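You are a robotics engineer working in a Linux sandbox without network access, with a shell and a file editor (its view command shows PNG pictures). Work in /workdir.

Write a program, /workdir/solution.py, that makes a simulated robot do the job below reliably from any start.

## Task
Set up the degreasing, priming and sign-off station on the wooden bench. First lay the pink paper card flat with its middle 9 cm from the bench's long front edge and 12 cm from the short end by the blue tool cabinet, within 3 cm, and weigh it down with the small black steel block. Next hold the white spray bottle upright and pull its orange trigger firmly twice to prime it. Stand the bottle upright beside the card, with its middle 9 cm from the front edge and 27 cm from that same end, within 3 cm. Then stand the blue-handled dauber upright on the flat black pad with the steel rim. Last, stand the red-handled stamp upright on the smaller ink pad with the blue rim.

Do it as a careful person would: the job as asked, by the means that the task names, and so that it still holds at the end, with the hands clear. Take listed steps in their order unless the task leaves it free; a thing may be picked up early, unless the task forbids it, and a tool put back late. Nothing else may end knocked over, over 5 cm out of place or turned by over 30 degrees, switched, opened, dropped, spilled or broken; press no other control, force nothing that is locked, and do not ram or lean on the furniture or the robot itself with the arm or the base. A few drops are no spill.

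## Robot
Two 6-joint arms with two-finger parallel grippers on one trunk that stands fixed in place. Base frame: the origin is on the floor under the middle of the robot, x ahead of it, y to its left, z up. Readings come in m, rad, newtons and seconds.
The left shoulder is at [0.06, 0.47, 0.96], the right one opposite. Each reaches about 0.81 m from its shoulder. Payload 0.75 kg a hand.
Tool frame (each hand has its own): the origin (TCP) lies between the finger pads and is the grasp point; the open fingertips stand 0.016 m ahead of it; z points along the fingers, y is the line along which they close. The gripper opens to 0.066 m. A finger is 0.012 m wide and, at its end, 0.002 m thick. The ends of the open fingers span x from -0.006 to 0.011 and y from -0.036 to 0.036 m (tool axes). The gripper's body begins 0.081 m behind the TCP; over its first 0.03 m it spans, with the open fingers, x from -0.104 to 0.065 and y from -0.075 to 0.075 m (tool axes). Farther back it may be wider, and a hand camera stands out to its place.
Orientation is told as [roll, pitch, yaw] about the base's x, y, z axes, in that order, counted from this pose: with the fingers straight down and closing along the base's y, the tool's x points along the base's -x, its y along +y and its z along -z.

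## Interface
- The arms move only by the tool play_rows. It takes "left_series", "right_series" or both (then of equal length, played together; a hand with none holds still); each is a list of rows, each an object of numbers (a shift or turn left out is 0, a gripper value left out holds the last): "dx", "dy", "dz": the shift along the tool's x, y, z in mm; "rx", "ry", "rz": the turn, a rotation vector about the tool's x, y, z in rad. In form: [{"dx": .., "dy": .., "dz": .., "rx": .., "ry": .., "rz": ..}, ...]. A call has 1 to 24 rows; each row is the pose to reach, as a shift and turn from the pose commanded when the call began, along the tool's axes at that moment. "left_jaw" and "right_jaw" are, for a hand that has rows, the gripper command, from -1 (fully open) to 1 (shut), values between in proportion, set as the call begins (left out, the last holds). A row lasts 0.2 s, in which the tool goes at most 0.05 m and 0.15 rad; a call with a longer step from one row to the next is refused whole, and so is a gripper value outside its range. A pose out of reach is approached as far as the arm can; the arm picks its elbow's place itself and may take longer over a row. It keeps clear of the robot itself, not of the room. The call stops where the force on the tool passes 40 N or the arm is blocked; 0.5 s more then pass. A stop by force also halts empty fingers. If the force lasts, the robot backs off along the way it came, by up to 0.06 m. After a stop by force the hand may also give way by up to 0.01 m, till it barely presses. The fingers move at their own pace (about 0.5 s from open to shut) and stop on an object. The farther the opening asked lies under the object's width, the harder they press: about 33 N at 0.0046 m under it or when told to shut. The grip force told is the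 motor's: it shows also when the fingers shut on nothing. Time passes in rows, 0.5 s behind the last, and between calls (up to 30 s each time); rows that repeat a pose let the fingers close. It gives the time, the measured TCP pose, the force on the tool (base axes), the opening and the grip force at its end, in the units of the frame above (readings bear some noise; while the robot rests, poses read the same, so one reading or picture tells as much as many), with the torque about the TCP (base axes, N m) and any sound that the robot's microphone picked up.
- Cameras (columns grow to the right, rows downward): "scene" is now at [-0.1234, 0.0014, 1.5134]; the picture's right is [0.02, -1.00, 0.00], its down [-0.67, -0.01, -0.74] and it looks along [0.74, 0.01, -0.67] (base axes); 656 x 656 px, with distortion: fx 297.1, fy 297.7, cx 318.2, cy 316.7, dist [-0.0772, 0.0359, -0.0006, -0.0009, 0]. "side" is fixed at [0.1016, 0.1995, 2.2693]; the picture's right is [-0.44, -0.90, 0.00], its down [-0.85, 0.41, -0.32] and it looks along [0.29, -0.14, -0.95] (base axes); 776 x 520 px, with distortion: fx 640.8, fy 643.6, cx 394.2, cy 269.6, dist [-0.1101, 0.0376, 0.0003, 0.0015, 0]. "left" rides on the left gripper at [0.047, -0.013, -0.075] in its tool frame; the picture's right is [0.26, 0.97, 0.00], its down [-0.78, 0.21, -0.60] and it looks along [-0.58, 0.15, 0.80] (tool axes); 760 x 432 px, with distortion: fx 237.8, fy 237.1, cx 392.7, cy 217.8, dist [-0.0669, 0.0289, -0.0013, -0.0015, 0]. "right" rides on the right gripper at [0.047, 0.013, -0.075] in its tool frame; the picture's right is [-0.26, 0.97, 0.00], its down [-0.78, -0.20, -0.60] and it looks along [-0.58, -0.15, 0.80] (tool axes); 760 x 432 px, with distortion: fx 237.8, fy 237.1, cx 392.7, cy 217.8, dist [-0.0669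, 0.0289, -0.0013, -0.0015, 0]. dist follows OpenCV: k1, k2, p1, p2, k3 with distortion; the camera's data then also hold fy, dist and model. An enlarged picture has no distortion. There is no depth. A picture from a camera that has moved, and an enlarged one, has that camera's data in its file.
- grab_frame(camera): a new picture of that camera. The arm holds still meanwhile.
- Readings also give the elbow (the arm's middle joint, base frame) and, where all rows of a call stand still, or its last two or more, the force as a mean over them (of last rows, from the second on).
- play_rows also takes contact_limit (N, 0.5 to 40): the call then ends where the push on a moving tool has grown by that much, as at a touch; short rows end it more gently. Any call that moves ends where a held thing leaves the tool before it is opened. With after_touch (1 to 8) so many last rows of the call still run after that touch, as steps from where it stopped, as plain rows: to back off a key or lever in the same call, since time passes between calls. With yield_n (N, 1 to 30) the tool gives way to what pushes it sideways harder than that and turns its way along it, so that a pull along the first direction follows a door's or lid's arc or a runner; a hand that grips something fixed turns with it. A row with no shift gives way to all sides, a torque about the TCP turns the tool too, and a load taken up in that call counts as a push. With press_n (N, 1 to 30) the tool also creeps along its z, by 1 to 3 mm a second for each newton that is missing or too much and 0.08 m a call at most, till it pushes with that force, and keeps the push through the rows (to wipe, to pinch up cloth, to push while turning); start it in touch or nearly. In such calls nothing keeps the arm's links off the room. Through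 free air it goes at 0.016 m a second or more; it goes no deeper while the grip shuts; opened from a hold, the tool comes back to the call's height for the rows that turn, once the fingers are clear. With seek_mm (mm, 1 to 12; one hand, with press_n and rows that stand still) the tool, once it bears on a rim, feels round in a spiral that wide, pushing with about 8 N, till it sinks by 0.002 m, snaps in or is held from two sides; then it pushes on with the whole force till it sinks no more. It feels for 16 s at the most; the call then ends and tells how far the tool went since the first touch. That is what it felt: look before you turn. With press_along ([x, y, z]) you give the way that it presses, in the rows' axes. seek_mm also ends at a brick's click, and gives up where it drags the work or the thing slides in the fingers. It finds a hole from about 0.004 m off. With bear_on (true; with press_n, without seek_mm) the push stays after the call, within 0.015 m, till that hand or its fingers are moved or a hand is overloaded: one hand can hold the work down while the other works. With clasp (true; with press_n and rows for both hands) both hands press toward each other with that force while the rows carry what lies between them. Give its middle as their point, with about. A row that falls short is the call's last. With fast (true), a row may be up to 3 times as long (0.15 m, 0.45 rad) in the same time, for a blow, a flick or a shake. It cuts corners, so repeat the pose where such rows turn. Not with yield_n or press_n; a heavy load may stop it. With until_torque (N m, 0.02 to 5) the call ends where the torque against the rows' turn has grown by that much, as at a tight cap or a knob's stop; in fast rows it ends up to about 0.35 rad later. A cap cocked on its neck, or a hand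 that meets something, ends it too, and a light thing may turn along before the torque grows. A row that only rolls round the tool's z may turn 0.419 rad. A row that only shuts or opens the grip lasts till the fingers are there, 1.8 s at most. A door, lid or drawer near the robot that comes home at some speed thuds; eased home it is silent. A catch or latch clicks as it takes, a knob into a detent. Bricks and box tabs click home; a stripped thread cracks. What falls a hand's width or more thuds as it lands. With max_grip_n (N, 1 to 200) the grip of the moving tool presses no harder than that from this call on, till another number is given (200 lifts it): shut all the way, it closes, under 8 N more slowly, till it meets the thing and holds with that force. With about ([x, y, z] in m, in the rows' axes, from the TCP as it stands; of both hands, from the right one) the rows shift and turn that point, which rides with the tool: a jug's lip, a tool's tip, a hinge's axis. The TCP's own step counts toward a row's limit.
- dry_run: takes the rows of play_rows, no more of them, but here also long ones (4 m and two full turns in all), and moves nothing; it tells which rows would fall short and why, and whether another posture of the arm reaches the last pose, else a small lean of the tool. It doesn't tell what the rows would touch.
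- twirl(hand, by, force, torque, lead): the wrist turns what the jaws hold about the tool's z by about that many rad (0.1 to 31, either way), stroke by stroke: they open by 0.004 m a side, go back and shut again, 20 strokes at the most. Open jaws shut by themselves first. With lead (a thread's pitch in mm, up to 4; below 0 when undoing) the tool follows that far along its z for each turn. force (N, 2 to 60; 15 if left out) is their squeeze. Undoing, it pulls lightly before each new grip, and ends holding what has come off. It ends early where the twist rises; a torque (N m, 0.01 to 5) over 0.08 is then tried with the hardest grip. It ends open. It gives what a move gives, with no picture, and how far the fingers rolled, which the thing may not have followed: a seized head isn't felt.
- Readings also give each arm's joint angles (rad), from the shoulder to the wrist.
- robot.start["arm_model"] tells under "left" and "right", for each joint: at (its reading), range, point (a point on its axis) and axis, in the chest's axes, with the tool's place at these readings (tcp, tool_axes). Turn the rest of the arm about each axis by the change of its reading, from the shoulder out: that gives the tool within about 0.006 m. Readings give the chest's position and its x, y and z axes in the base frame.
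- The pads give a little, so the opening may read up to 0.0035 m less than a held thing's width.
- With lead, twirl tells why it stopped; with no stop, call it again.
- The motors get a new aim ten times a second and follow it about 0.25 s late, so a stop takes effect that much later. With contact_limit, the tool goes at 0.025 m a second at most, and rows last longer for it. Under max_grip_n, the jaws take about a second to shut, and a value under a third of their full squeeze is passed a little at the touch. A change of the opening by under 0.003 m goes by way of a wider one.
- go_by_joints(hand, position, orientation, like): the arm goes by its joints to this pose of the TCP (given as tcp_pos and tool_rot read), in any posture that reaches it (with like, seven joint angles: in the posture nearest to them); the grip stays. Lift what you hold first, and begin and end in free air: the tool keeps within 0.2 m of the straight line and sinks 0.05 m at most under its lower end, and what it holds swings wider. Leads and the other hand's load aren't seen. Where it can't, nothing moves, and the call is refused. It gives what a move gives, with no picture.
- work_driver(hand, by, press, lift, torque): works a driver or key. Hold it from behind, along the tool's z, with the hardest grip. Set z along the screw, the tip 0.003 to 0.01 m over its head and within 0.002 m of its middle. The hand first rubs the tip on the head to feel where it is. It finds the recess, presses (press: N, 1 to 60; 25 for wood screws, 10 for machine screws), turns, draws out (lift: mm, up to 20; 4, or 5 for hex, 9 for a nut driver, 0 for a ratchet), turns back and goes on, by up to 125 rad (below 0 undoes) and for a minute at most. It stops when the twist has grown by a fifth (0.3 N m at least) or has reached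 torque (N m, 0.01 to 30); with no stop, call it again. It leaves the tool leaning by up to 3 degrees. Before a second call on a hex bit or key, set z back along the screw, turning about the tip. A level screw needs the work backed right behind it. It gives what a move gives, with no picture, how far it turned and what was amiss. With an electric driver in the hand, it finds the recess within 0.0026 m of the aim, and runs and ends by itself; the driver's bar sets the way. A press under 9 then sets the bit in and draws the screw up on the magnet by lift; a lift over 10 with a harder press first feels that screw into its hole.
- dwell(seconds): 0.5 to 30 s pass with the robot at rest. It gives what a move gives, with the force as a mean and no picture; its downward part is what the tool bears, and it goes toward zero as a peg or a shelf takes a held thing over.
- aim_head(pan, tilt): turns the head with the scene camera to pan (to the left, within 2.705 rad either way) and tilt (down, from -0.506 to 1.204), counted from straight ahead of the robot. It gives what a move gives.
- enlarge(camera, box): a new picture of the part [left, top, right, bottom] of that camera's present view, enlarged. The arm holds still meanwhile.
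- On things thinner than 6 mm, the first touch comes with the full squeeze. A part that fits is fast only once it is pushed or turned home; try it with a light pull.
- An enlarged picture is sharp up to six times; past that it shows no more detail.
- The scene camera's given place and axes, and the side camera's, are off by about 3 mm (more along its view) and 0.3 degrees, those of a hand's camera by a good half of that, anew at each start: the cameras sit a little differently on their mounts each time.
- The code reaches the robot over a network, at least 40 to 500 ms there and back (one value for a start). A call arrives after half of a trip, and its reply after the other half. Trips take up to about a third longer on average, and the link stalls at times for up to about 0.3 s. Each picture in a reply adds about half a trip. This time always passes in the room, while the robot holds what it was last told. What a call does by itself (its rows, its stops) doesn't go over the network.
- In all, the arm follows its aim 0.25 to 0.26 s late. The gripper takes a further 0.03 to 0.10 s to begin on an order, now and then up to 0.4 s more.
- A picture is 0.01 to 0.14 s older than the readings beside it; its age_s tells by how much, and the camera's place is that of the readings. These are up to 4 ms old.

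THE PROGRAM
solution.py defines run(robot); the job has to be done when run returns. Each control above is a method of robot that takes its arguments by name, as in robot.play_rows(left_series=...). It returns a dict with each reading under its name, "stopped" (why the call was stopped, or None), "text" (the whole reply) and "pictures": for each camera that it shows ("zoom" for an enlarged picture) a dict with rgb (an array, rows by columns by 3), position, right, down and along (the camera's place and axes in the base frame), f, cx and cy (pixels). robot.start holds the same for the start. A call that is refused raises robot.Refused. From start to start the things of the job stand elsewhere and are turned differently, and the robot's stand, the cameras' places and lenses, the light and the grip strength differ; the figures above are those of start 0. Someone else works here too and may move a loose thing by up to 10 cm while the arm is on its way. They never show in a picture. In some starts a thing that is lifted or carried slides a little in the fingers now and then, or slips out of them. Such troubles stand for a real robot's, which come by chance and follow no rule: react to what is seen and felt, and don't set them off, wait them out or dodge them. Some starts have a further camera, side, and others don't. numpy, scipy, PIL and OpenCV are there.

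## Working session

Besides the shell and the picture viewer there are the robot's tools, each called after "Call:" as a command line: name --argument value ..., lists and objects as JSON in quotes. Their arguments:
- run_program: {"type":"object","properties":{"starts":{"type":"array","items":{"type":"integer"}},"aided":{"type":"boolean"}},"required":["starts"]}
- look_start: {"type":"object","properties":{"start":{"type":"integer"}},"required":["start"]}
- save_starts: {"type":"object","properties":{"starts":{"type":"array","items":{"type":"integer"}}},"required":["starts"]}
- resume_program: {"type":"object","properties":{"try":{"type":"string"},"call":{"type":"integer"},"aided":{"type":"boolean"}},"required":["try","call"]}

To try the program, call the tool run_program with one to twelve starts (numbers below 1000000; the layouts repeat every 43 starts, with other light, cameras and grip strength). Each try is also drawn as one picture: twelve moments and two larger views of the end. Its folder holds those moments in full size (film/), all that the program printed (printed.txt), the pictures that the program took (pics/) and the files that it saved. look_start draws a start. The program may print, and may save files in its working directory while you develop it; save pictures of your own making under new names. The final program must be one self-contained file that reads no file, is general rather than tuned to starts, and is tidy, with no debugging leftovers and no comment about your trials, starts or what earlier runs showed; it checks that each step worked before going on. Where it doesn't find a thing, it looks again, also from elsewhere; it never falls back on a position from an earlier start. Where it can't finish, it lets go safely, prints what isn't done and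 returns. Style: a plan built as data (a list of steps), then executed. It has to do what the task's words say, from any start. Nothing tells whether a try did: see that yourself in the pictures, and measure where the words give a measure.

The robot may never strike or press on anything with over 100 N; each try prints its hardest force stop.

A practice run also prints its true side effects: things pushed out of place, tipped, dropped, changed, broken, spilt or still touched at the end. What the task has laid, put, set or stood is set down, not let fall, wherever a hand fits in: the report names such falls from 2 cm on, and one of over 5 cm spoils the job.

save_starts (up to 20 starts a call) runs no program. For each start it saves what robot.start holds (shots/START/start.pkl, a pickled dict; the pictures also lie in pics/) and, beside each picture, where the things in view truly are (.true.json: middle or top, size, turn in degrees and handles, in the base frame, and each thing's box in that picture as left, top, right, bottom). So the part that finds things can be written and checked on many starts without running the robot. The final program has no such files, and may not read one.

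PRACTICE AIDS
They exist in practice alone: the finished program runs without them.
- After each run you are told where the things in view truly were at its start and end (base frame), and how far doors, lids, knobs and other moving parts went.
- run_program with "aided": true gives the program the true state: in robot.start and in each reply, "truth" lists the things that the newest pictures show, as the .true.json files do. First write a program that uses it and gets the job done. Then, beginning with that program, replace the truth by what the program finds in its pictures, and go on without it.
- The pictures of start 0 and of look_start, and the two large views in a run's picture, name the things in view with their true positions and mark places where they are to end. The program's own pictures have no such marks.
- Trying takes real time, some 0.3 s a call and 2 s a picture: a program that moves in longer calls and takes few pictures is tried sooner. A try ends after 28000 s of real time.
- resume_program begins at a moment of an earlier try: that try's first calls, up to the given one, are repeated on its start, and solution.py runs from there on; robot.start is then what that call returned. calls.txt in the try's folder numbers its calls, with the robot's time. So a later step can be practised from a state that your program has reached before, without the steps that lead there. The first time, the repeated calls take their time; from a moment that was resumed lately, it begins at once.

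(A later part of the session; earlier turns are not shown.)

```bash
cd /workdir; ls; ls dev | head -100; wc -l dev/p[0-9]_*.py; ls runs | tail -20
```

```text
dev
dev_bak1
dev_bak10
dev_bak2
dev_bak3
dev_bak4
dev_bak5
dev_bak6
dev_bak7
dev_bak8
dev_bak9
dev_topple
m.png
m_scene.png
m_side.png
pics
runs
shots
solution.py
start0
tab.py
tab2.py
base0.py
build.sh
dbg.py
ed.py
err1.py
kin0.py
lag.py
lag2.py
lib.py
looks.py
m1.py
mf.py
mont.py
ov1.py
ov2.py
ov3.py
p0_head.py
p1_geom.py
p2_view.py
p3_things.py
p4_arm.py
p5_room.py
p6_handle.py
p7_steps.py
reg1.py
reg2.py
regs.pkl
t1.py
t10.py
t11.py
t12.py
t13.py
t14.py
t15.py
t16.py
t17.py
t18.py
t19.py
t2.py
t20.py
t21.py
t22.py
t23.py
t24.py
t25.py
t26.py
t27.py
t28.py
t29.py
t3.py
t30.py
t31.py
t32.py
t33.py
t34.py
t35.py
t36.py
t37.py
t38.py
t39.py
t4.py
t40.py
t41.py
t42.py
t43.py
t44.py
t45.py
t46.py
t47.py
t48.py
t49.py
t5.py
t50.py
t51.py
t52.py
t53.py
t6.py
t7.py
t8.py
t9.py
tr.sh
tr2.sh
x1.py
x10.py
x11.py
x12.py
x13.py
x14.py
x2.py
x3.py
x4.py
x5.py
x6.py
x7.py
x8.py
x9.py
   40 dev/p0_head.py
   93 dev/p1_geom.py
  228 dev/p2_view.py
  264 dev/p3_things.py
  339 dev/p4_arm.py
  325 dev/p5_room.py
  408 dev/p6_handle.py
  331 dev/p7_steps.py
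 2028 total
055_start246
056_start124
056_start133
056_start135
056_start141
056_start246
057_start124
057_start137
057_start144
057_start151
057_start154
057_start166
057_start230
057_start246
058_start124
058_start134
058_start157
058_start165
058_start230
058_start246
```

```bash
cd /workdir; cat dev/p7_steps.py
```

```text
# ---------------------------------------------------------------- the steps

CARD_PLACE = (0.09, 0.12)
BOTTLE_PLACE = (0.09, 0.27)
TRIGGER = np.array([0.044, 0.0, 0.208])
# How far beyond the first touch the hand aims, and how far at least a firm push leaves it short of that aim.
PULL_DEPTH = 0.043
FIRM_LAG = 0.009
UPRIGHT_ENOUGH = np.radians(11)


def is_at(room, thing, place, within=0.027):
    return not room.holder(thing) and length(room.bench.inverse().apply(thing.pose.p)[:2] - place) < within


def slide_to(room, card, place):
    """Slides the card to the place, as clear of the ink pad's own place as can be."""
    pad, middle = room.things["ink pad"], room.bench.apply([*place, 0])
    pad_place = pad.foot(pad.home)

    def choose():
        goals = [(goal, liking + 25 * min(card.foot(goal).spacing(pad_place), 0.0))
                 for goal, liking in goals_about(middle, [card.pose.yaw], (0.009, 0.017))]
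        return choose_move(room, card, goals, DRAGS)

    for thing in room.loose(card):
        if not thing.flat and not thing.tall and card.foot().spacing(thing.foot()) < -0.01:
            shift(room, thing, way_aside(room, thing, [card.foot(upright(middle, card.pose.yaw))]))
    drag(room, card, make_way(room, card, choose))


def is_home(room, thing):
    if thing.home is None:
        return True
    distance, angle = length((thing.pose.p - thing.home.p)[:2]), thing.least_turn(thing.pose, thing.home)
    return not room.holder(thing) and distance < 0.046 and abs(angle) < 0.47


def put_back(room, thing):
    """Puts a thing that was set aside back near where it stood, as clear of the card as can be.

    If it cannot be gripped where it lies, it is first dragged to where it can.
    """
    card, bottle = room.things["card"], room.things["bottle"]
    bottle_place = bottle.foot(upright(room.bench.apply([*BOTTLE_PLACE, 0]), bottle.pose.yaw))
    yaws = thing.pose.yaw + thing.least_turn(thing.pose, thing.home) + np.array([-0.36, -0.18, 0, 0.18, 0.36])
    goals = goals_about(thing.home.p, yaws, (0.02, 0.03, 0.04), 5.0)
    goals = [(goal, liking + 40 * min(thing.foot(goal).spacing(card.foot()), 0.004)
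              + 10 * min(thing.foot(goal).spacing(bottle_place), 0.0)) for goal, liking in goals]
    try:
        shift(room, thing, make_way(room, thing, lambda: choose_move(room, thing, goals)))
    except NoWay:
        if any(arm.held for arm in room.arms.values()):
            raise
        drag(room, thing, way_aside(room, thing, holds=DRAGS))
    if is_home(room, thing):
        thing.home = None


def stands_on(room, thing, base):
    x, y, z = base.pose.inverse().apply(thing.pose.p)
    half_x, half_y, _ = base.foot().half
    return not room.holder(thing) and abs(x) < half_x - 0.022 and abs(y) < half_y - 0.016 and z > base.height - 0.003


def stand_on(room, thing, base):
    """Stands the thing near the middle of the base: lengthwise on a pad, and clear of the ink pad on the card.

    If no arm can take it all the way, it is set down in between and gripped anew.
    """
    def choose(holds=HOLDS):
        middle, yaws = base.pose.apply(UP * base.height), base.pose.yaw + np.radians(ALL_ROUND)
        if base.name == "card":
            pad = room.things["ink pad"]
            goals = [(goal, liking + 30 * min(thing.foot(goal).spacing(pad.foot(pad.home)), 0.02))
                     for goal, liking in goals_about(middle, yaws[::3], (0.008, 0.016))]
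        else:
            goals = [(goal, liking - 0.4 * np.sin(goal.yaw - base.pose.yaw) ** 2)
                     for goal, liking in goals_about(middle, yaws, (0.009,), 40.0)]
        return choose_move(room, thing, goals, holds)

    def choose_any_way():
        with suppress(NoWay):
            return make_way(room, thing, choose, base)
        return choose(ROUNDABOUT)

    try:
        move = choose_any_way()
    except NoWay:
        shift(room, thing, way_aside(room, thing, toward=base.pose.p))
        clear_hands(room)
        move = choose_any_way()
    shift(room, thing, move)


def trigger_touch(bottle_pose, short_by=0.0):
    """The pose of a shut hand whose fingertips touch the trigger from the front, or are that far short of it."""
    return bottle_pose * Pose(TRIGGER, tool_turn(np.pi, np.radians(85), True)) * Pose(-FINGERTIP - UP * short_by)


def sight_trigger(room, view, bottle):
    """Puts the held bottle's place right, sideways, in height and in turn, by its orange parts seen from the front."""
    orange = Thing("spray head", [part for part in bottle.parts if part[0] == "orange"], bottle.boxes, bottle.mark)
    silhouette = Silhouette(view, orange, bottle.pose, room.bench, slack=0.03)
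    sideways = bottle.pose.R[:, 1]
    twists = np.array([[*sideways, 0, 0, 0], [*UP, 0, 0, 0], [*(-20 * TRIGGER[0] * sideways), *(20 * UP)]]) * 0.001
    pose = silhouette.climb(bottle.pose, twists, (6, 3, 1, 0.5), 0.025)[1]
    if silhouette.sighting(pose).fit < GOOD_FIT:
        raise Trouble("the trigger is not to be seen")
    holder = room.holder(bottle)
    bottle.pose, holder.grip = pose, pose.inverse() * holder.pose
    if holder.grip.apply(BY_COLLAR.contact)[2] > BY_COLLAR.height + SLIDE_ALLOWANCE:
        raise Trouble("the bottle has slid down in the fingers")


def swing_of(room, bottle):
    """By how much the held bottle has swung about the line between the fingers, as the head sees it."""
    pivot = room.holder(bottle).pose * Pose(BY_COLLAR.contact)
    angles = np.radians(np.arange(-30, 31, 2))
    poses = [pivot * Pose(np.zeros(3), turn([0, angle, 0])) * pivot.inverse() * bottle.pose for angle in angles]
    view = room.zoom(np.vstack([pose.apply(bottle.points) for pose in poses]))
    silhouette = Silhouette(view, bottle, bottle.pose, room.bench, room.known(bottle), slack=0.08)
    scores = np.array([silhouette.score(pose) for pose in poses])
    return np.abs(angles[scores == scores.max()]).min()


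def let_hang(room, bottle):
    """Eases the grip on a bottle that has swung in the fingers, until it hangs upright again."""
    for force in 12, 8:
        if swing_of(room, bottle) <= UPRIGHT_ENOUGH:
            return
        room.holder(bottle).ease_grip(force)


def hold_up(room, bottle, holder):
    """Lifts the bottle by its collar, from behind. If the hands cannot work on it there, it is first brought nearer."""
    hand = room.other(holder)

    def choose():
        if comfort(room, hand, trigger_touch(bottle.pose.shifted(UP * 0.02))[None], OPEN, moved=bottle)[0] < 0:
            raise NoWay("the trigger is out of reach")
        goals = goals_about(bottle.pose.p, [bottle.pose.yaw], (0.012,))
        return choose_move(room, bottle, goals, {bottle.name: BY_COLLAR}, [holder])

    try:
        move = make_way(room, bottle, choose)
    except NoWay:
        shift(room, bottle, way_aside(room, bottle, toward=(holder.shoulder + hand.shoulder) / 2))
        clear_hands(room)
        move = make_way(room, bottle, choose)
    pick_up(room, bottle, move)


def pull_trigger(room, bottle, hand, depth):
    """Pushes the trigger with the shut fingers. Tells whether it clicked and then held the hand back at its stop."""
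    for distance in 0.025, 0.012:
        hand.settle(trigger_touch(bottle.pose, distance), 0.003)
        sight_trigger(room, hand.picture(), bottle)
    clicks, sag = room.link.clicks, hand.sag
    ready, aim = trigger_touch(bottle.pose, 0.025), trigger_touch(bottle.pose, -depth)
    hand.play(hand.line_to(aim), 0.08)
    held_back = hand.pose.inverse().apply(aim.p)[2]
    hand.move(ready, sag=sag)
    room.holder(bottle).track_load()
    return room.link.clicks > clicks and held_back > FIRM_LAG


def is_primed(room, bottle, pulls):
    return room.pulls >= pulls


def prime(room, bottle, pulls):
    """The hand behind the bottle holds it up; the other presses the trigger home, the deeper after a weak pull."""
    holder = min(room.arms.values(), key=lambda arm: arm.shoulder @ bottle.pose.R[:, 0])
    hand = room.other(holder)
    hold_up(room, bottle, holder)
    hand.set_gap(OPEN)
    room.look_from(hand, hand.joints_for(trigger_touch(bottle.pose, 0.075))[0])
    hand.settle(trigger_touch(bottle.pose, 0.04), 0.006)
    sight_trigger(room, room.look(hand), bottle)
    hand.set_gap(0.004)
    weak_pulls = 0
    while room.pulls < pulls:
        if pull_trigger(room, bottle, hand, PULL_DEPTH + 0.005 * weak_pulls):
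            room.pulls += 1
        else:
            weak_pulls += 1
        let_hang(room, bottle)
        if weak_pulls == 3:
            raise Trouble("the trigger cannot be pressed home")
    hand.move(trigger_touch(bottle.pose, 0.06))
    room.park(hand)
    set_down(room, holder)


def stand_at(room, bottle, place):
    """Stands the bottle at the place or, if no hand reaches that far, on the way there, from where the other can go on.

    Once the bottle is lifted, its way is planned again, for the grip that the hand has truly got.
    """
    def choose():
        yaws = bottle.pose.yaw + np.radians(np.arange(-50, 51, 10))
        goals = goals_about(middle, yaws, (0.014,))
        for share in np.linspace(0.2, 1.0, 5):
            stop = middle + share * (bottle.pose.p - middle) * [1, 1, 0]
            goals += [(goal, -0.9 - 3 * length(stop - middle)) for goal, _ in goals_about(stop, yaws)]
        return choose_move(room, bottle, goals)

    middle = room.bench.apply([*place, 0])
    move = make_way(room, bottle, choose)
    pick_up(room, bottle, move)
    with suppress(NoWay):
        move = choose()
    shift(room, bottle, move)


@dataclass
class Step:
    """`do` and `check` are called with the room, the things that `names` lists, and `details`.

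    The later steps do not build on a step that is a `tidying`, so they go on if it has to be given up.
    """
    words: str
    do: callable
    check: callable
    names: tuple
    details: tuple = ()
    tidying: bool = False


PLAN = [
    Step("lay the card at its place", slide_to, is_at, ("card",), (CARD_PLACE,)),
    Step("weigh the card down with the block", stand_on, stands_on, ("block", "card")),
    Step("put the ink pad back, if it was in the way", put_back, is_home, ("ink pad",), tidying=True),
    Step("hold the bottle upright and pull its trigger twice", prime, is_primed, ("bottle",), (2,)),
    Step("stand the bottle beside the card", stand_at, is_at, ("bottle",), (BOTTLE_PLACE,)),
    Step("stand the dauber on the primer pad", stand_on, stands_on, ("dauber", "primer pad")),
    Step("stand the stamp on the ink pad", stand_on, stands_on, ("stamp", "ink pad")),
]


# ---------------------------------------------------------------- carrying out the plan

ROUNDS = 40
SAME_SETBACKS = 4


def clear_hands(room):
    """Sets down whatever is held, and draws both arms back."""
    for arm in sorted(room.arms.values(), key=lambda arm: bool(arm.held)):
        thing = arm.held
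        if thing:
            on_bench = upright([*thing.pose.p[:2], room.bench.p[2]], thing.pose.yaw)
            try:
                aside = None if elbow_room(room, thing, on_bench) > 0.002 else way_aside(room, thing)
            except NoWay:
                aside = None
            if aside:
                shift(room, thing, aside)
            else:
                set_down(room, arm)
        cramped = room.clearance(arm, arm.joints, arm.gap)[0] < 0.012 or (room.missing() and not arm.at_rest)
        if cramped and arm.trace(arm.pose * STAND_OFF) is not None:
            arm.move(arm.pose * STAND_OFF)
        room.park(arm)


def is_done(room, step):
    things = [room.things[name] for name in step.names]
    return all(thing.pose for thing in things) and step.check(room, *things, *step.details)


def next_step(room):
    """The first step whose check fails. The things of the steps before it are then left alone."""
    done = list(itertools.takewhile(lambda step: step in room.given_up or is_done(room, step), PLAN))
    room.finished = [room.things[step.names[0]] for step in done]
    return PLAN[len(done)] if len(done) < len(PLAN) else None


def carry_out_plan(room):
    """Works on the first step that is not done, round by round, until a last look at everything finds none.

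    After a setback, the hands are cleared and everything is looked at anew.
    """
    in_doubt = False
    for _ in range(ROUNDS):
        step = None
        try:
            if in_doubt or not next_step(room):
                clear_hands(room)
                room.take_stock()
                in_doubt = False
            if room.missing():
                raise Trouble(f"the {room.missing()[0].name} was not found")
            step = next_step(room)
            if not step:
                return
            things = [room.things[name] for name in step.names]
            if any(arm.held not in (None, things[0]) for arm in room.arms.values()):
                clear_hands(room)
            step.do(room, *things, *step.details)
        except Moved as news:
            print(f"Planning anew: {news}.")
        except Trouble as trouble:
            print(f"Setback: {trouble}.")
            room.setbacks[str(trouble)] += 1
            in_doubt = True
            if room.setbacks[str(trouble)] >= SAME_SETBACKS:
                if not (step and step.tidying):
                    break
                room.given_up.append(step)
    raise Trouble("there were too many setbacks")


def run(robot):
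    room = Room(robot)
    try:
        room.survey()
        carry_out_plan(room)
    except Exception as trouble:
        print(f"Stopping: {trouble}.")
        for _ in range(3):
            try:
                clear_hands(room)
                break
            except Trouble as further:
                print(f"While clearing the hands: {further}.")
    undone = [step.words for step in PLAN if not is_done(room, step)]
    print("Not done: " + "; ".join(undone) + "." if undone else "All steps are done.")
```

```bash
cd /workdir; cat dev/p4_arm.py; cat dev/x14.py; cat dev/tr2.sh
```

```text
# ---------------------------------------------------------------- arms

OPEN = 0.066
NO_GRIP_LIMIT = 200
FINGERTIP = np.array([0.003, 0.0, 0.016])
RIGHT_CAMERA = np.array([0.047, 0.0127, -0.0755])
# Cross-sections of a finger: z, x from, x to, thickness.
FINGER_SECTIONS = ((0.016, -0.002, 0.008, 0.002), (-0.037, -0.017, 0.028, 0.027), (-0.06, -0.021, 0.032, 0.032),
                   (-0.075, -0.024, 0.034, 0.032))
# Spheres that bound the hand: x, y, z, radius. A finger's y counts from its pad.
FINGER_SPHERES = np.array(
    [(0.003, 0.002, 0.013, 0.003), (0.003, 0.0045, 0.004, 0.005)]
    + [(x, r, z, r) for z, r, xs in ((-0.008, 0.006, (-0.002, 0.009)), (-0.022, 0.008, (-0.005, 0.014)),
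                                     (-0.038, 0.011, (-0.007, 0.018)), (-0.058, 0.012, (-0.011, 0.004, 0.02)))
       for x in xs])
HAND_SPHERES = np.array(
    [(x, y, -0.09, 0.022) for x in (-0.012, 0.018) for y in (-0.06, -0.03, 0.0, 0.03, 0.06)]
    + [(0.049, y, -0.083, 0.018) for y in (-0.013, 0.013)]
    + [(-0.088, 0, -0.125, 0.036), (-0.045, 0, -0.12, 0.022)]
    + [(0, 0, -0.125, 0.032), (0, 0, -0.16, 0.035), (0, 0, -0.2, 0.042)])


def finger_spheres(gap):
    one = FINGER_SPHERES + [0, gap / 2, 0, 0]
    return np.vstack([one, one * [1, -1, 1, 1]])


def finger_hulls(gap):
    return [np.vstack([corners((low, high), (side * gap / 2, side * (gap / 2 + thickness)), (z,))
                       for z, low, high, thickness in FINGER_SECTIONS]) for side in (1, -1)]


def tool_turn(heading, tilt, camera_on_top):
    """The fingers lean `tilt` from straight down toward `heading` and close along a level line."""
    return turn(UP * heading) @ turn([0, -tilt, 0]) @ FINGERS_DOWN @ turn(UP * np.pi * camera_on_top)


def between(start, end, step=0.004):
    """A stack of poses along the straight line from start to end, both included."""
    twist = start.twist_to(end)
    twists = np.linspace(0, twist, int(max(length(twist[:3]), 0.2 * length(twist[3:])) / step) + 2)
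    return Pose(start.p + twists[:, :3], turn(twists[:, 3:]) @ start.R)


class Link:
    """The robot's controls, its arms, its latest readings, and the number of clicks that it has heard."""

    def __init__(self, robot):
        self.robot, self.readings, self.clicks = robot, robot.start, 0
        self.arms = {side: Arm(self, side) for side in ("left", "right")}

    def call(self, control, **arguments):
        try:
            reply = getattr(self.robot, control)(**arguments)
        except self.robot.Refused as refusal:
            raise Trouble(f"{control} was refused: {refusal}") from refusal
        if "left_tcp_pos" in reply:
            self.readings = reply
        self.clicks += str(reply.get("heard")).count("click")
        return reply

    def picture(self, camera, box=None):
        if box is None:
            return View(self.call("grab_frame", camera=camera)["pictures"][camera])
        return View(self.call("enlarge", camera=camera, box=box)["pictures"]["zoom"])


class Arm:
    """One arm. Its joints and poses are the true ones: the readings, put right by what its camera has shown."""
    LOW = np.array([-0.9, -0.75, 0.5, -2.6, 0.22, -2.96])
    HIGH = np.array([1.7, 1.15, 2.4, 2.6, 1.85, 2.96])
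    FRICTION_LAG = np.array([3, 12, 8, 5, 4, 4.5]) * 0.001
    GIVE = np.array([0.0, 5.5, 6, 20, 12, 0.0]) * 0.001
    REST = np.array([-0.3, -0.6, 1.85, 0.0, 1.6, 0.0])

    def __init__(self, link, side):
        self.link, self.side = link, side
        self.mirror = np.diag([1.0, -1.0 if side == "left" else 1.0, 1.0])
        start = link.readings
        model = start["arm_model"][side]
        _, shoulder, _, elbow, _, wrist, _ = np.array(model["point"])
        self.shoulder = shoulder + start["chest position"]
        self.upper, self.fore = length(elbow - shoulder), length(wrist - elbow)
        self.hand = length(model["tcp"] - wrist)
        self.crook = np.arccos(unit(elbow - shoulder) @ unit(wrist - elbow)) - model["at"][3]
        self.mount = Pose(self.mirror @ RIGHT_CAMERA, self.read_pose().R.T @ View(start["pictures"][side]).pose.R)
        self.error = np.zeros(9)
        self.error_spread = np.diag(np.repeat([0.012, 0.04, 0.006], 3) ** 2)
        self.command, self.slack = self.joints, np.zeros(6)
        self.last_fix, self.camera_ys = np.full(6, np.inf), []
        self.wood = WOOD_TINT * 230
        self.held, self.grip, self.held_gap, self.slid = None, None, 0.0, 0.0

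    # Kinematics. The left arm is the mirror image of the right one.

    def chain(self, joints):
        """Elbow, wrist and tool places from the shoulder, and the tool's axes, for one or many sets of joints."""
        q = np.atleast_2d(joints)
        forearm = Rotation.from_euler("ZY", np.c_[q[:, 0], q[:, 1] + q[:, 2]])
        elbow = Rotation.from_euler("ZY", np.c_[q[:, 0], q[:, 1] - self.crook]).apply(UP * self.upper)
        wrist = elbow + forearm.apply(UP * self.fore)
        axes = (forearm * Rotation.from_euler("ZYZ", q[:, 3:])).as_matrix()
        tcp = wrist + axes[:, :, 2] * self.hand
        return elbow @ self.mirror, wrist @ self.mirror, tcp @ self.mirror, self.mirror @ axes @ self.mirror

    def bare_pose(self, joints):
        _, _, tcp, axes = self.chain(joints)
        return Pose(self.shoulder + tcp[0], axes[0])

    def bare_joints(self, poses):
        """One set of joints for each pose of a stack."""
        axes = self.mirror @ poses.R.reshape(-1, 3, 3) @ self.mirror
        wrist = (poses.p - self.shoulder) @ self.mirror - self.hand * axes[:, :, 2]
        reach = length(wrist)
        bend = np.arccos(np.clip((reach ** 2 - self.upper ** 2 - self.fore ** 2) / (2 * self.upper * self.fore), -1, 1))
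        heading = np.arctan2(wrist[:, 1], wrist[:, 0])
        lean = (np.arccos(wrist[:, 2] / reach)
                - np.arctan2(self.fore * np.sin(bend), self.upper + self.fore * np.cos(bend)))
        w = Rotation.from_euler("ZY", np.c_[heading, lean + bend]).inv().as_matrix() @ axes
        return np.c_[heading, lean + self.crook, bend - self.crook, np.arctan2(w[:, 1, 2], w[:, 0, 2]),
                     np.arccos(np.clip(w[:, 2, 2], -1, 1)), np.arctan2(w[:, 2, 1], -w[:, 2, 0])]

    def pose_at(self, joints):
        return self.bare_pose(joints).shifted(self.error[6:])

    def joints_for(self, poses):
        return self.bare_joints(poses.shifted(-self.error[6:]))

    def rates(self, joints):
        """The tool's twist for a turn of each joint."""
        here = self.bare_pose(joints)
        return np.array([here.twist_to(self.bare_pose(joints + step)) for step in np.eye(6) * 1e-4]).T / 1e-4

    def leeway(self, joints):
        """How far the joints are from the ends of their ranges."""
        read = joints - self.error[:6]
        return np.minimum(read - self.LOW, self.HIGH - read).min(-1)

    def trace(self, poses, leeway=-0.05):
        """The joints for a chain of poses, or None if the arm cannot follow it."""
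        path = self.joints_for(poses)
        smooth = len(path) < 2 or np.abs(np.diff(path, axis=0)).max() < 0.5
        return path if smooth and self.leeway(path).min() > leeway else None

    def outward(self, poses, lean):
        """The poses, moved outward where needed so that the upper arm, now at `lean`, never rises under a load."""
        joints = self.joints_for(poses)
        wrists = self.chain(joints)[1]
        slant = np.maximum.accumulate(np.maximum(joints[:, 1], lean)) - self.crook
        drop = self.upper * np.cos(slant) - wrists[:, 2]
        reach = self.upper * np.sin(slant) + np.sqrt(np.maximum(self.fore ** 2 - drop ** 2, 0))
        return poses.shifted(wrists * [1, 1, 0] * (reach / length(wrists[:, :2]) - 1)[:, None])

    def spheres(self, joints, extra=np.empty((0, 4))):
        """Middles and radii of spheres about the links, the hand and `extra` ones in the tool's frame."""
        elbow, wrist, tcp, axes = self.chain(joints)
        on_tool = np.vstack([HAND_SPHERES, extra])
        upper = elbow[:, None] * np.linspace(0.4, 0.8, 3)[:, None]
        fore = elbow[:, None] + (wrist - elbow)[:, None] * np.linspace(0, 0.85, 6)[:, None]
        middles = np.concatenate([upper, fore, tcp[:, None] + on_tool[:, :3] @ axes.transpose(0, 2, 1)], axis=1)
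        return middles + self.shoulder + self.error[6:], np.r_[np.full(9, 0.048), on_tool[:, 3]]

    # Readings.

    def read_pose(self):
        readings = self.link.readings
        axes = Rotation.from_euler("xyz", readings[f"{self.side}_tool_rot"]).as_matrix() @ FINGERS_DOWN
        return Pose(np.array(readings[f"{self.side}_tcp_pos"]), axes)

    @property
    def joints(self):
        return self.bare_joints(self.read_pose())[0] + self.error[:6]

    @property
    def pose(self):
        return self.pose_at(self.joints)

    @property
    def gap(self):
        return max(self.link.readings[f"{self.side}_finger_gap"], 0.0)

    @property
    def at_rest(self):
        return np.abs(self.joints - self.REST).max() < 0.2

    @property
    def strayed(self):
        """How far the joints have turned since a picture last showed where the hand is."""
        return np.abs(self.joints - self.last_fix).max()

    @property
    def sag(self):
        """By how much the joints' aims lead them, apart from friction: this is what bears a load."""
        return self.command - self.slack - (self.joints - self.error[:6])

    def friction_lag(self, joints):
        """By how much each joint trails its aim when it turns back, and when it turns forward."""
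        back = -self.FRICTION_LAG
        back[1] = self.FRICTION_LAG[1] - np.clip(0.08 * length(self.chain(joints)[2][0, :2]), 0.024, 0.046)
        return back, self.FRICTION_LAG

    def bearing(self, weight):
        """The sag with which the arm bears this weight where it is now."""
        return weight * self.GIVE * self.rates(self.joints)[2]

    def track_load(self):
        """Keeps the held thing's pose up to date, and makes sure that it is still there."""
        thing = self.held
        if thing:
            thing.pose = self.pose * self.grip.inverse()
            if self.gap < 0.4 * self.held_gap:
                self.held = None
                raise Trouble(f"the {thing.name} slipped out of the hand")

    def picture(self):
        """A picture from the hand, placed where the hand is thought to be."""
        view = self.link.picture(self.side)
        view.pose, view.wood = self.pose * self.mount, self.wood
        return view.covered([self.pose.apply(hull) for hull in finger_hulls(self.gap)])

    def align_camera(self, view):
        """Puts the camera's sideways place on the hand right, if the picture shows both fingertips' inner edges."""
        outward, edges = np.arange(-0.008, 0.006, 0.0002), []
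        for side in 1, -1:
            lines = corners((0.001,), side * (self.gap / 2 + outward), (0.014, 0.012, 0.01)).reshape(-1, 3, 3)
            red = view.balanced(self.pose.apply(lines))[0][..., 0].mean(1)
            fall = red[:-8] - red[8:]
            if fall.max() < 0.15 or red[:fall.argmax() + 1].min() < 0.35:
                return
            edges.append(outward[fall.argmax() + 4])
        if -0.005 < sum(edges) < 0.001:
            self.camera_ys.append(self.mount.p[1] - (edges[0] - edges[1]) / 2)
            self.mount.p[1] = np.median(self.camera_ys)

    def look(self, grain, clutter):
        """A picture from the hand, whose place is put right by the bench's grain if the picture shows enough of it.

        `clutter` are the hulls of things that may hide the bench.
        """
        view, joints, expected = self.picture(), self.joints, self.pose
        bare = view.covered(clutter)
        bare.balance_on(grain.bench)
        view.wood = self.wood = bare.wood
        self.align_camera(view)
        view.pose = bare.pose = expected * self.mount
        matched = grain.match(bare, expected)
        if matched is None:
            return view
        (found, covariance), travel = matched, np.minimum(np.abs(joints - self.last_fix), 1.0)
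        spread = self.error_spread + np.diag(np.r_[(0.002 + 0.006 * travel) * [1, 1, 1, 2, 2, 2], [0.001] * 3] ** 2)
        rates = np.c_[self.rates(joints), np.eye(6, 3)]
        gain = spread @ rates.T @ np.linalg.inv(rates @ spread @ rates.T + covariance)
        self.error = self.error + gain @ expected.twist_to(found)
        self.error_spread, self.last_fix = spread - gain @ rates @ spread, self.joints
        self.track_load()
        return view.placed(self.pose * self.mount)

    # Moves.

    def play(self, path, speed=0.2, sag=None):
        """Follows a path of joints from where the arm is. Gives the reason if it was stopped, else None.

        The aims lead the joints by their friction and by the present sag, which changes to `sag` if that is given.
        """
        path = np.vstack([self.joints, path]) - self.error[:6]
        _, _, tcp, axes = self.chain(path)
        turned = Rotation.from_matrix(axes[1:] @ axes[:-1].transpose(0, 2, 1)).magnitude()
        rows_needed = np.max([length(np.diff(tcp, axis=0)) / (0.2 * speed), turned / min(0.12, speed),
                              np.abs(np.diff(path, axis=0)).max(1) / 0.2], axis=0)
        progress = np.r_[0, np.cumsum(rows_needed + 1e-6)]
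        count = max(int(progress[-1]) + 1, 2 if sag is None else 6)
        marks = np.linspace(0, progress[-1], count + 1)[1:]
        steps = np.array([np.interp(marks, progress, joint) for joint in path.T]).T
        for chunk in np.array_split(steps, (count + 21) // 22):
            previous, slack, aims = self.joints - self.error[:6], self.slack, [self.command]
            for step, lead in zip(chunk, np.linspace(self.sag, self.sag if sag is None else sag, len(chunk) + 1)[1:]):
                slack, previous = np.clip(slack + 6 * (step - previous), *self.friction_lag(step)), step
                stride = self.bare_pose(aims[-1]).twist_to(self.bare_pose(step + lead + slack))
                parts = int(max(length(stride[:3]) / 0.046, length(stride[3:]) / 0.14)) + 1
                aims += list(np.linspace(aims[-1], step + lead + slack, parts + 1)[1:])
            for first in range(1, len(aims), 24):
                reason = self.send(aims[first:first + 24], slack)
                if reason:
                    return reason
        return None

    def send(self, aims, slack):
        """Plays one row for each set of joint aims. Gives the reason if the call was stopped, else None.

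        A stop sets the aims of both arms to where they are.
        """
        origin = self.bare_pose(self.command).inverse()
        rows = [dict(zip(("dx", "dy", "dz", "rx", "ry", "rz"), np.r_[row.p * 1000, turn_vector(row.R)].tolist()))
                for row in (origin * self.bare_pose(aim) for aim in aims)]
        reply = self.link.call("play_rows", **{f"{self.side}_series": rows})
        reason = reply["stopped"] or next((key for key in reply if "out of reach" in key), None)
        self.command, self.slack = aims[-1], slack
        for arm in self.link.arms.values():
            if reply["stopped"] or (reason and arm is self):
                arm.command, arm.slack = arm.joints - arm.error[:6], np.zeros(6)
        self.track_load()
        return reason

    def follow(self, path, speed=0.2, sag=None):
        reason = self.play(path, speed, sag)
        if reason:
            raise Trouble(f"the {self.side} arm was stopped: {reason}")

    def line_to(self, pose):
        path = self.trace(between(self.pose, pose), leeway=min(self.leeway(self.joints), 0.0) - 0.08)
        if path is None:
            raise Trouble(f"the {self.side} arm cannot go straight there")
        return path[1:]

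    def move(self, pose, speed=0.06, sag=None):
        self.follow(self.line_to(pose), speed, sag)

    def settle(self, pose, within, blocked_at=0.03):
        """Goes straight to the pose and corrects until it is that near, along x, y and z. Backs off if blocked."""
        start, sag = self.pose, self.sag
        for attempt in range(4):
            self.move(pose)
            miss = self.pose.p - pose.p
            if length(miss / within) < 1:
                return
            if length(miss) > blocked_at + 0.003 * attempt:
                self.move(start, sag=sag)
                raise Trouble(f"something is in the way of the {self.side} hand")

    def set_gap(self, gap, **limits):
        self.link.call("play_rows", **{f"{self.side}_series": [{}], f"{self.side}_jaw": 1 - 2 * gap / OPEN}, **limits)

    def ease_grip(self, force):
        """Grips with only this force for a moment, and then as hard as before."""
        for limit in force, NO_GRIP_LIMIT:
            self.set_gap(0.0, max_grip_n=limit)
        self.track_load()

_G['row'] = []
def _tilt(link):
    T = {t['name']: t for t in link.call("grab_frame", camera="scene")['truth']}
    return T.get('spray bottle', {}).get('tilt'), T.get('spray bottle trigger', {}).get('now')
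_p2 = Arm.play
def _peak(self, path, speed=0.2, sag=None):
    r = _p2(self, path, speed, sag)
    if speed == 0.08:
        _G['row'].append('in %s/%s' % _tilt(self.link))
    return r
Arm.play = _peak
_sw = swing_of
_zoom = Room.zoom
def _z(self, pts):
    _G['view'] = _zoom(self, pts); return _G['view']
Room.zoom = _z
def swing_of(room, bottle):
    a = _sw(room, bottle); arm = room.holder(bottle); v = _G['view']; t = _tilt(room.link)[0]
    pickle.dump(dict(view=v.__dict__|{'pose':(v.pose.p,v.pose.R)},side=arm.side,tool=(arm.pose.p,arm.pose.R),grip=None,bench=(room.bench.p,room.bench.R),things={n:(t.pose.p,t.pose.R) for n,t in room.things.items() if t.pose},tilt=t,got=a),open(f"swing{_G['n']:03d}.pkl",'wb'))
    _G['row'].append('saw %.0f true %s g%.1f' % (np.degrees(a), t, 1000 * arm.gap))
    return a
_ease = Arm.ease_grip
def _e(self, f):
    _ease(self, f); _G['row'].append('EASE %d' % f)
Arm.ease_grip = _e
_pick = pick_up
def pick_up(room, thing, move):
    if not thing.tall: return _pick(room, thing, move)
    y0 = room.link.call("grab_frame", camera="scene")['truth']
    _pick(room, thing, move)
    y1 = room.link.call("grab_frame", camera="scene")['truth']
    b0, b1 = ([t for t in y if t['name'] == 'spray bottle'][0] for y in (y0, y1))
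    _G['row'].append('h%.0f dyaw %.0f t%s' % (1000 * (move.arm.pose.apply(move.hold.contact)[2] - b1['foot_top_z'][0]), b1['yaw'] - b0['yaw'], b1.get('tilt')))
    if thing.tall: _G['row'].append('%s slant %.0f g%.1f' % (move.arm.side[0], np.degrees(np.arccos(move.arm.grip.R[0, 2])), 1000 * move.arm.gap))
_sd = set_down
def set_down(room, arm, goal=None):
    thing = arm.held
    if thing.tall:
        b = [t for t in room.link.call("grab_frame", camera="scene")['truth'] if t['name'] == 'spray bottle']
        if b: _G['row'].append('down: h%.0f z%.0f t%s' % (1000 * (arm.pose.apply(HOLDS['bottle'].contact)[2] - b[0]['foot_top_z'][0]), 1000 * (b[0]['foot_top_z'][0] - 0.9), b[0].get('tilt')))
    _sd(room, arm, goal)
_run2 = run
def run(robot):
    _run2(robot); print(*_G['row'], sep=' | ')
#!/bin/bash
# compact trace: tr2.sh run from to
bash /workdir/dev/tr.sh "$@" | sed -E 's/ F \[[^]]*\] gap/ g/; s/ t [0-9.]+//; s/ err \[.*//; s/\. / /g; s/\.\]/]/g; s/ dq \[.*lead/ L/' | awk '/ play /{p=$0; next} /\] at /{sub(/^\[[0-9]+\] at/,"",$0); print p $0; p=""; next} {if(p!="")print p; p=""; print}' | cut -c1-170
```

```bash
cd /workdir; ls runs/058_start165; cat runs/058_start165/printed.txt; echo; cat runs/058_start157/printed.txt; echo; cat runs/058_start134/printed.txt
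```

```text
calls.txt
film
film.png
look011.pkl
look013.pkl
look015.pkl
look017.pkl
look023.pkl
look025.pkl
look028.pkl
look031.pkl
look033.pkl
look035.pkl
look039.pkl
look041.pkl
look043.pkl
look045.pkl
look050.pkl
look057.pkl
look059.pkl
look063.pkl
look065.pkl
look075.pkl
look077.pkl
look108.pkl
look112.pkl
look114.pkl
look127.pkl
look129.pkl
look131.pkl
look135.pkl
look137.pkl
look139.pkl
look141.pkl
look143.pkl
look148.pkl
look153.pkl
look155.pkl
look157.pkl
look161.pkl
look163.pkl
look165.pkl
look170.pkl
pics
printed.txt
solution.py
swing087.pkl
swing097.pkl
trace.txt
All steps are done.
h203 dyaw 0 t0 | l slant 22 g31.5 | in 1/6.5 | saw 2 true 1 g31.5 | in 0/5.1 | saw 2 true 1 g31.5 | down: h206 z5 t1 | h192 dyaw 0 t0 | l slant 1 g28.6 | down: h196 z23 t2

All steps are done.
h210 dyaw -8 t1 | l slant 22 g32.6 | in 1/10.2 | saw 2 true 1 g32.6 | in 7/12.9 | saw 6 true 6 g32.3 | down: h213 z4 t6 | h194 dyaw -1 t0 | l slant 10 g28.5 | down: h195 z24 t1

All steps are done.
h209 dyaw 0 t0 | l slant 10 g32.0 | in 0/20.0 | saw 0 true 0 g32.1 | in 0/20.0 | saw 2 true 0 g32.1 | down: h209 z18 t0 | h194 dyaw -1 t0 | r slant 172 g29.0 | down: h197 z25 t1
```

```bash
cd /workdir; bash dev/tr2.sh 058_start165 70 104; sed -n 70,104p runs/058_start165/calls.txt | cut -c1-260
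```

```text
[71] play l 6 g 0.0315 33.0  [396.3 88.7 219.6] miss [1.1 -1.5 -3.1] [0.5 0.1 0.2] L [6 -12 -20 18 4 0]
[74] play r 20 g 0.0653 0.1  [379 -41.1 223.8] miss [-14.5 10.5 -4.8] [-1.7 -0.1 2] L [1 20 -18 11 1 2]
[75] look right fix [0.2 0.4 -1.8] [-0.3 -0.5 -0]
[76] play r 3 g 0.0653 0.1  [394.9 -16.8 223.8] miss [1.2 -0.1 -1.9] [0.2 0.5 0.1] L [4 13 -17 5 -5 -1]
[77] look right fix [0.1 0.1 -0.4] [-0 -0.1 -0]
[77] trigger moved [-4.5 0 4] z 20.8 [(1, None, [0.92, 1.19]), (None, -0.0, None)]
[79] play r 2 g 0.0053 0.0  [390.1 -2.5 228.2] miss [0.8 -0.8 -0.4] [-0.1 -0.3 0.2] L [6 9 -10 -1 -11 4]
[80] trigger moved [-0.9 0 -0.5] z 20.3 [(1, None, [0.92, 1.19]), (None, -0.0, None)]
[81] play r 2 g 0.0053 0.0  [390.1 11.5 226] miss [0.1 0.2 -1.1] [-0.3 -0.2 -0.5] L [3 12 -15 1 2 7]
[82] trigger moved [0 0 1] z 21.3 [(1, None, [0.92, 1.19]), (None, -0.0, None)]
[83] play r 4 g 0.0054 0.2 stopped in row 4 (right hand): the force on the tool passed its limit at 40 N (the readings are from after the stop); the commanded p [415.1 46
[85] play r 6 g 0.0053 0.0  [383.1 1.2 239.3] miss [-7.1 2.9 10.2] [1 -0.2 0.8] L [-14 -22 8 4 4 -8]
[88] play r 3 g 0.0053 0.0  [411.1 15 219.9] miss [0.1 -1.3 -3.4] [-0.4 0.8 -0] L [-12 24 -17 -5 3 -7]
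[89] play r 2 g 0.0053 0.0  [412.5 17 223.8] miss [1.5 0.7 0.5] [0.1 -0.5 -0] L [-5 19 -9 4 -6 -10]
[90] trigger moved [1 0.1 -1.5] z 15.2 [(1, None, [0.914, 1.185]), (None, -0.0, None)]
[91] play r 2 g 0.0053 0.1  [411.2 28.7 220] miss [-0.1 -0.6 -0.9] [-0.1 0.1 0.2] L [-3 18 -9 -1 -10 -4]
[92] trigger moved [-0.5 -0 -0.5] z 14.7 [(1, None, [0.913, 1.184]), (None, -0.0, None)]
[93] play r 4 g 0.0053 0.4 stopped in row 4 (right hand): the force on the tool passed its limit at 40 N (the readings are from after the stop); the commanded p [435.2 63
[95] play r 6 g 0.0051 0.0  [411.6 16.4 223.9] miss [0.1 0.1 2.7] [0.5 -0 -0.3] L [-10 -24 4 -4 2 -6]
[98] play r 3 g 0.0051 0.0  [435.1 0.4 210.7] miss [0.2 0.8 -3.7] [-0.4 0.6 0.1] L [-11 16 -12 -10 2 -5]
[99] play r 21 g 0.0051 0.0  [269 -542.5 241.9] miss [0.4 -2 -1.7] [1.3 0.5 0.4] L [22 -20 8 -39 -6 20]
[101] play l 6 g 0.0315 33.1  [427.6 127.9 202.7] miss [-2.7 -5.5 5.7] [-1.2 0.7 -0.1] L [-30 25 16 -32 3 -12]
[103] play l 6 g 0.0454 0.2  [442.4 173.7 193.2] miss [-0.3 -0.6 -5.6] [0.4 0.9 -0] L [-19 -23 -8 -15 2 2]
[104] DONE True {'bottle': [94.0, 475.0]}
[104] STEP stand the bottle beside the card
[104] choose bottle left head -81 tilt 90 top True turn 0 goal [90 270 0] lift 24.0 0.5
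70 110.7 s play_rows
71 112.7 s play_rows
72 113.0 s grab_frame
73 114.8 s play_rows
74 119.6 s play_rows
75 119.9 s grab_frame
76 121.9 s play_rows
77 122.2 s grab_frame
78 124.3 s play_rows
79 125.5 s play_rows
80 125.9 s grab_frame
81 127.3 s play_rows
82 127.6 s grab_frame
83 129.8 s play_rows
84 130.1 s grab_frame
85 132.3 s play_rows
86 132.6 s enlarge
87 133.1 s grab_frame
88 134.6 s play_rows
89 135.8 s play_rows
90 136.1 s grab_frame
91 137.5 s play_rows
92 138.0 s grab_frame
93 140.1 s play_rows
94 140.4 s grab_frame
95 142.6 s play_rows
96 142.9 s enlarge
97 143.4 s grab_frame
98 144.9 s play_rows
99 150.0 s play_rows
100 150.3 s grab_frame
101 152.4 s play_rows
102 153.6 s play_rows
103 155.6 s play_rows
104 155.9 s enlarge
```

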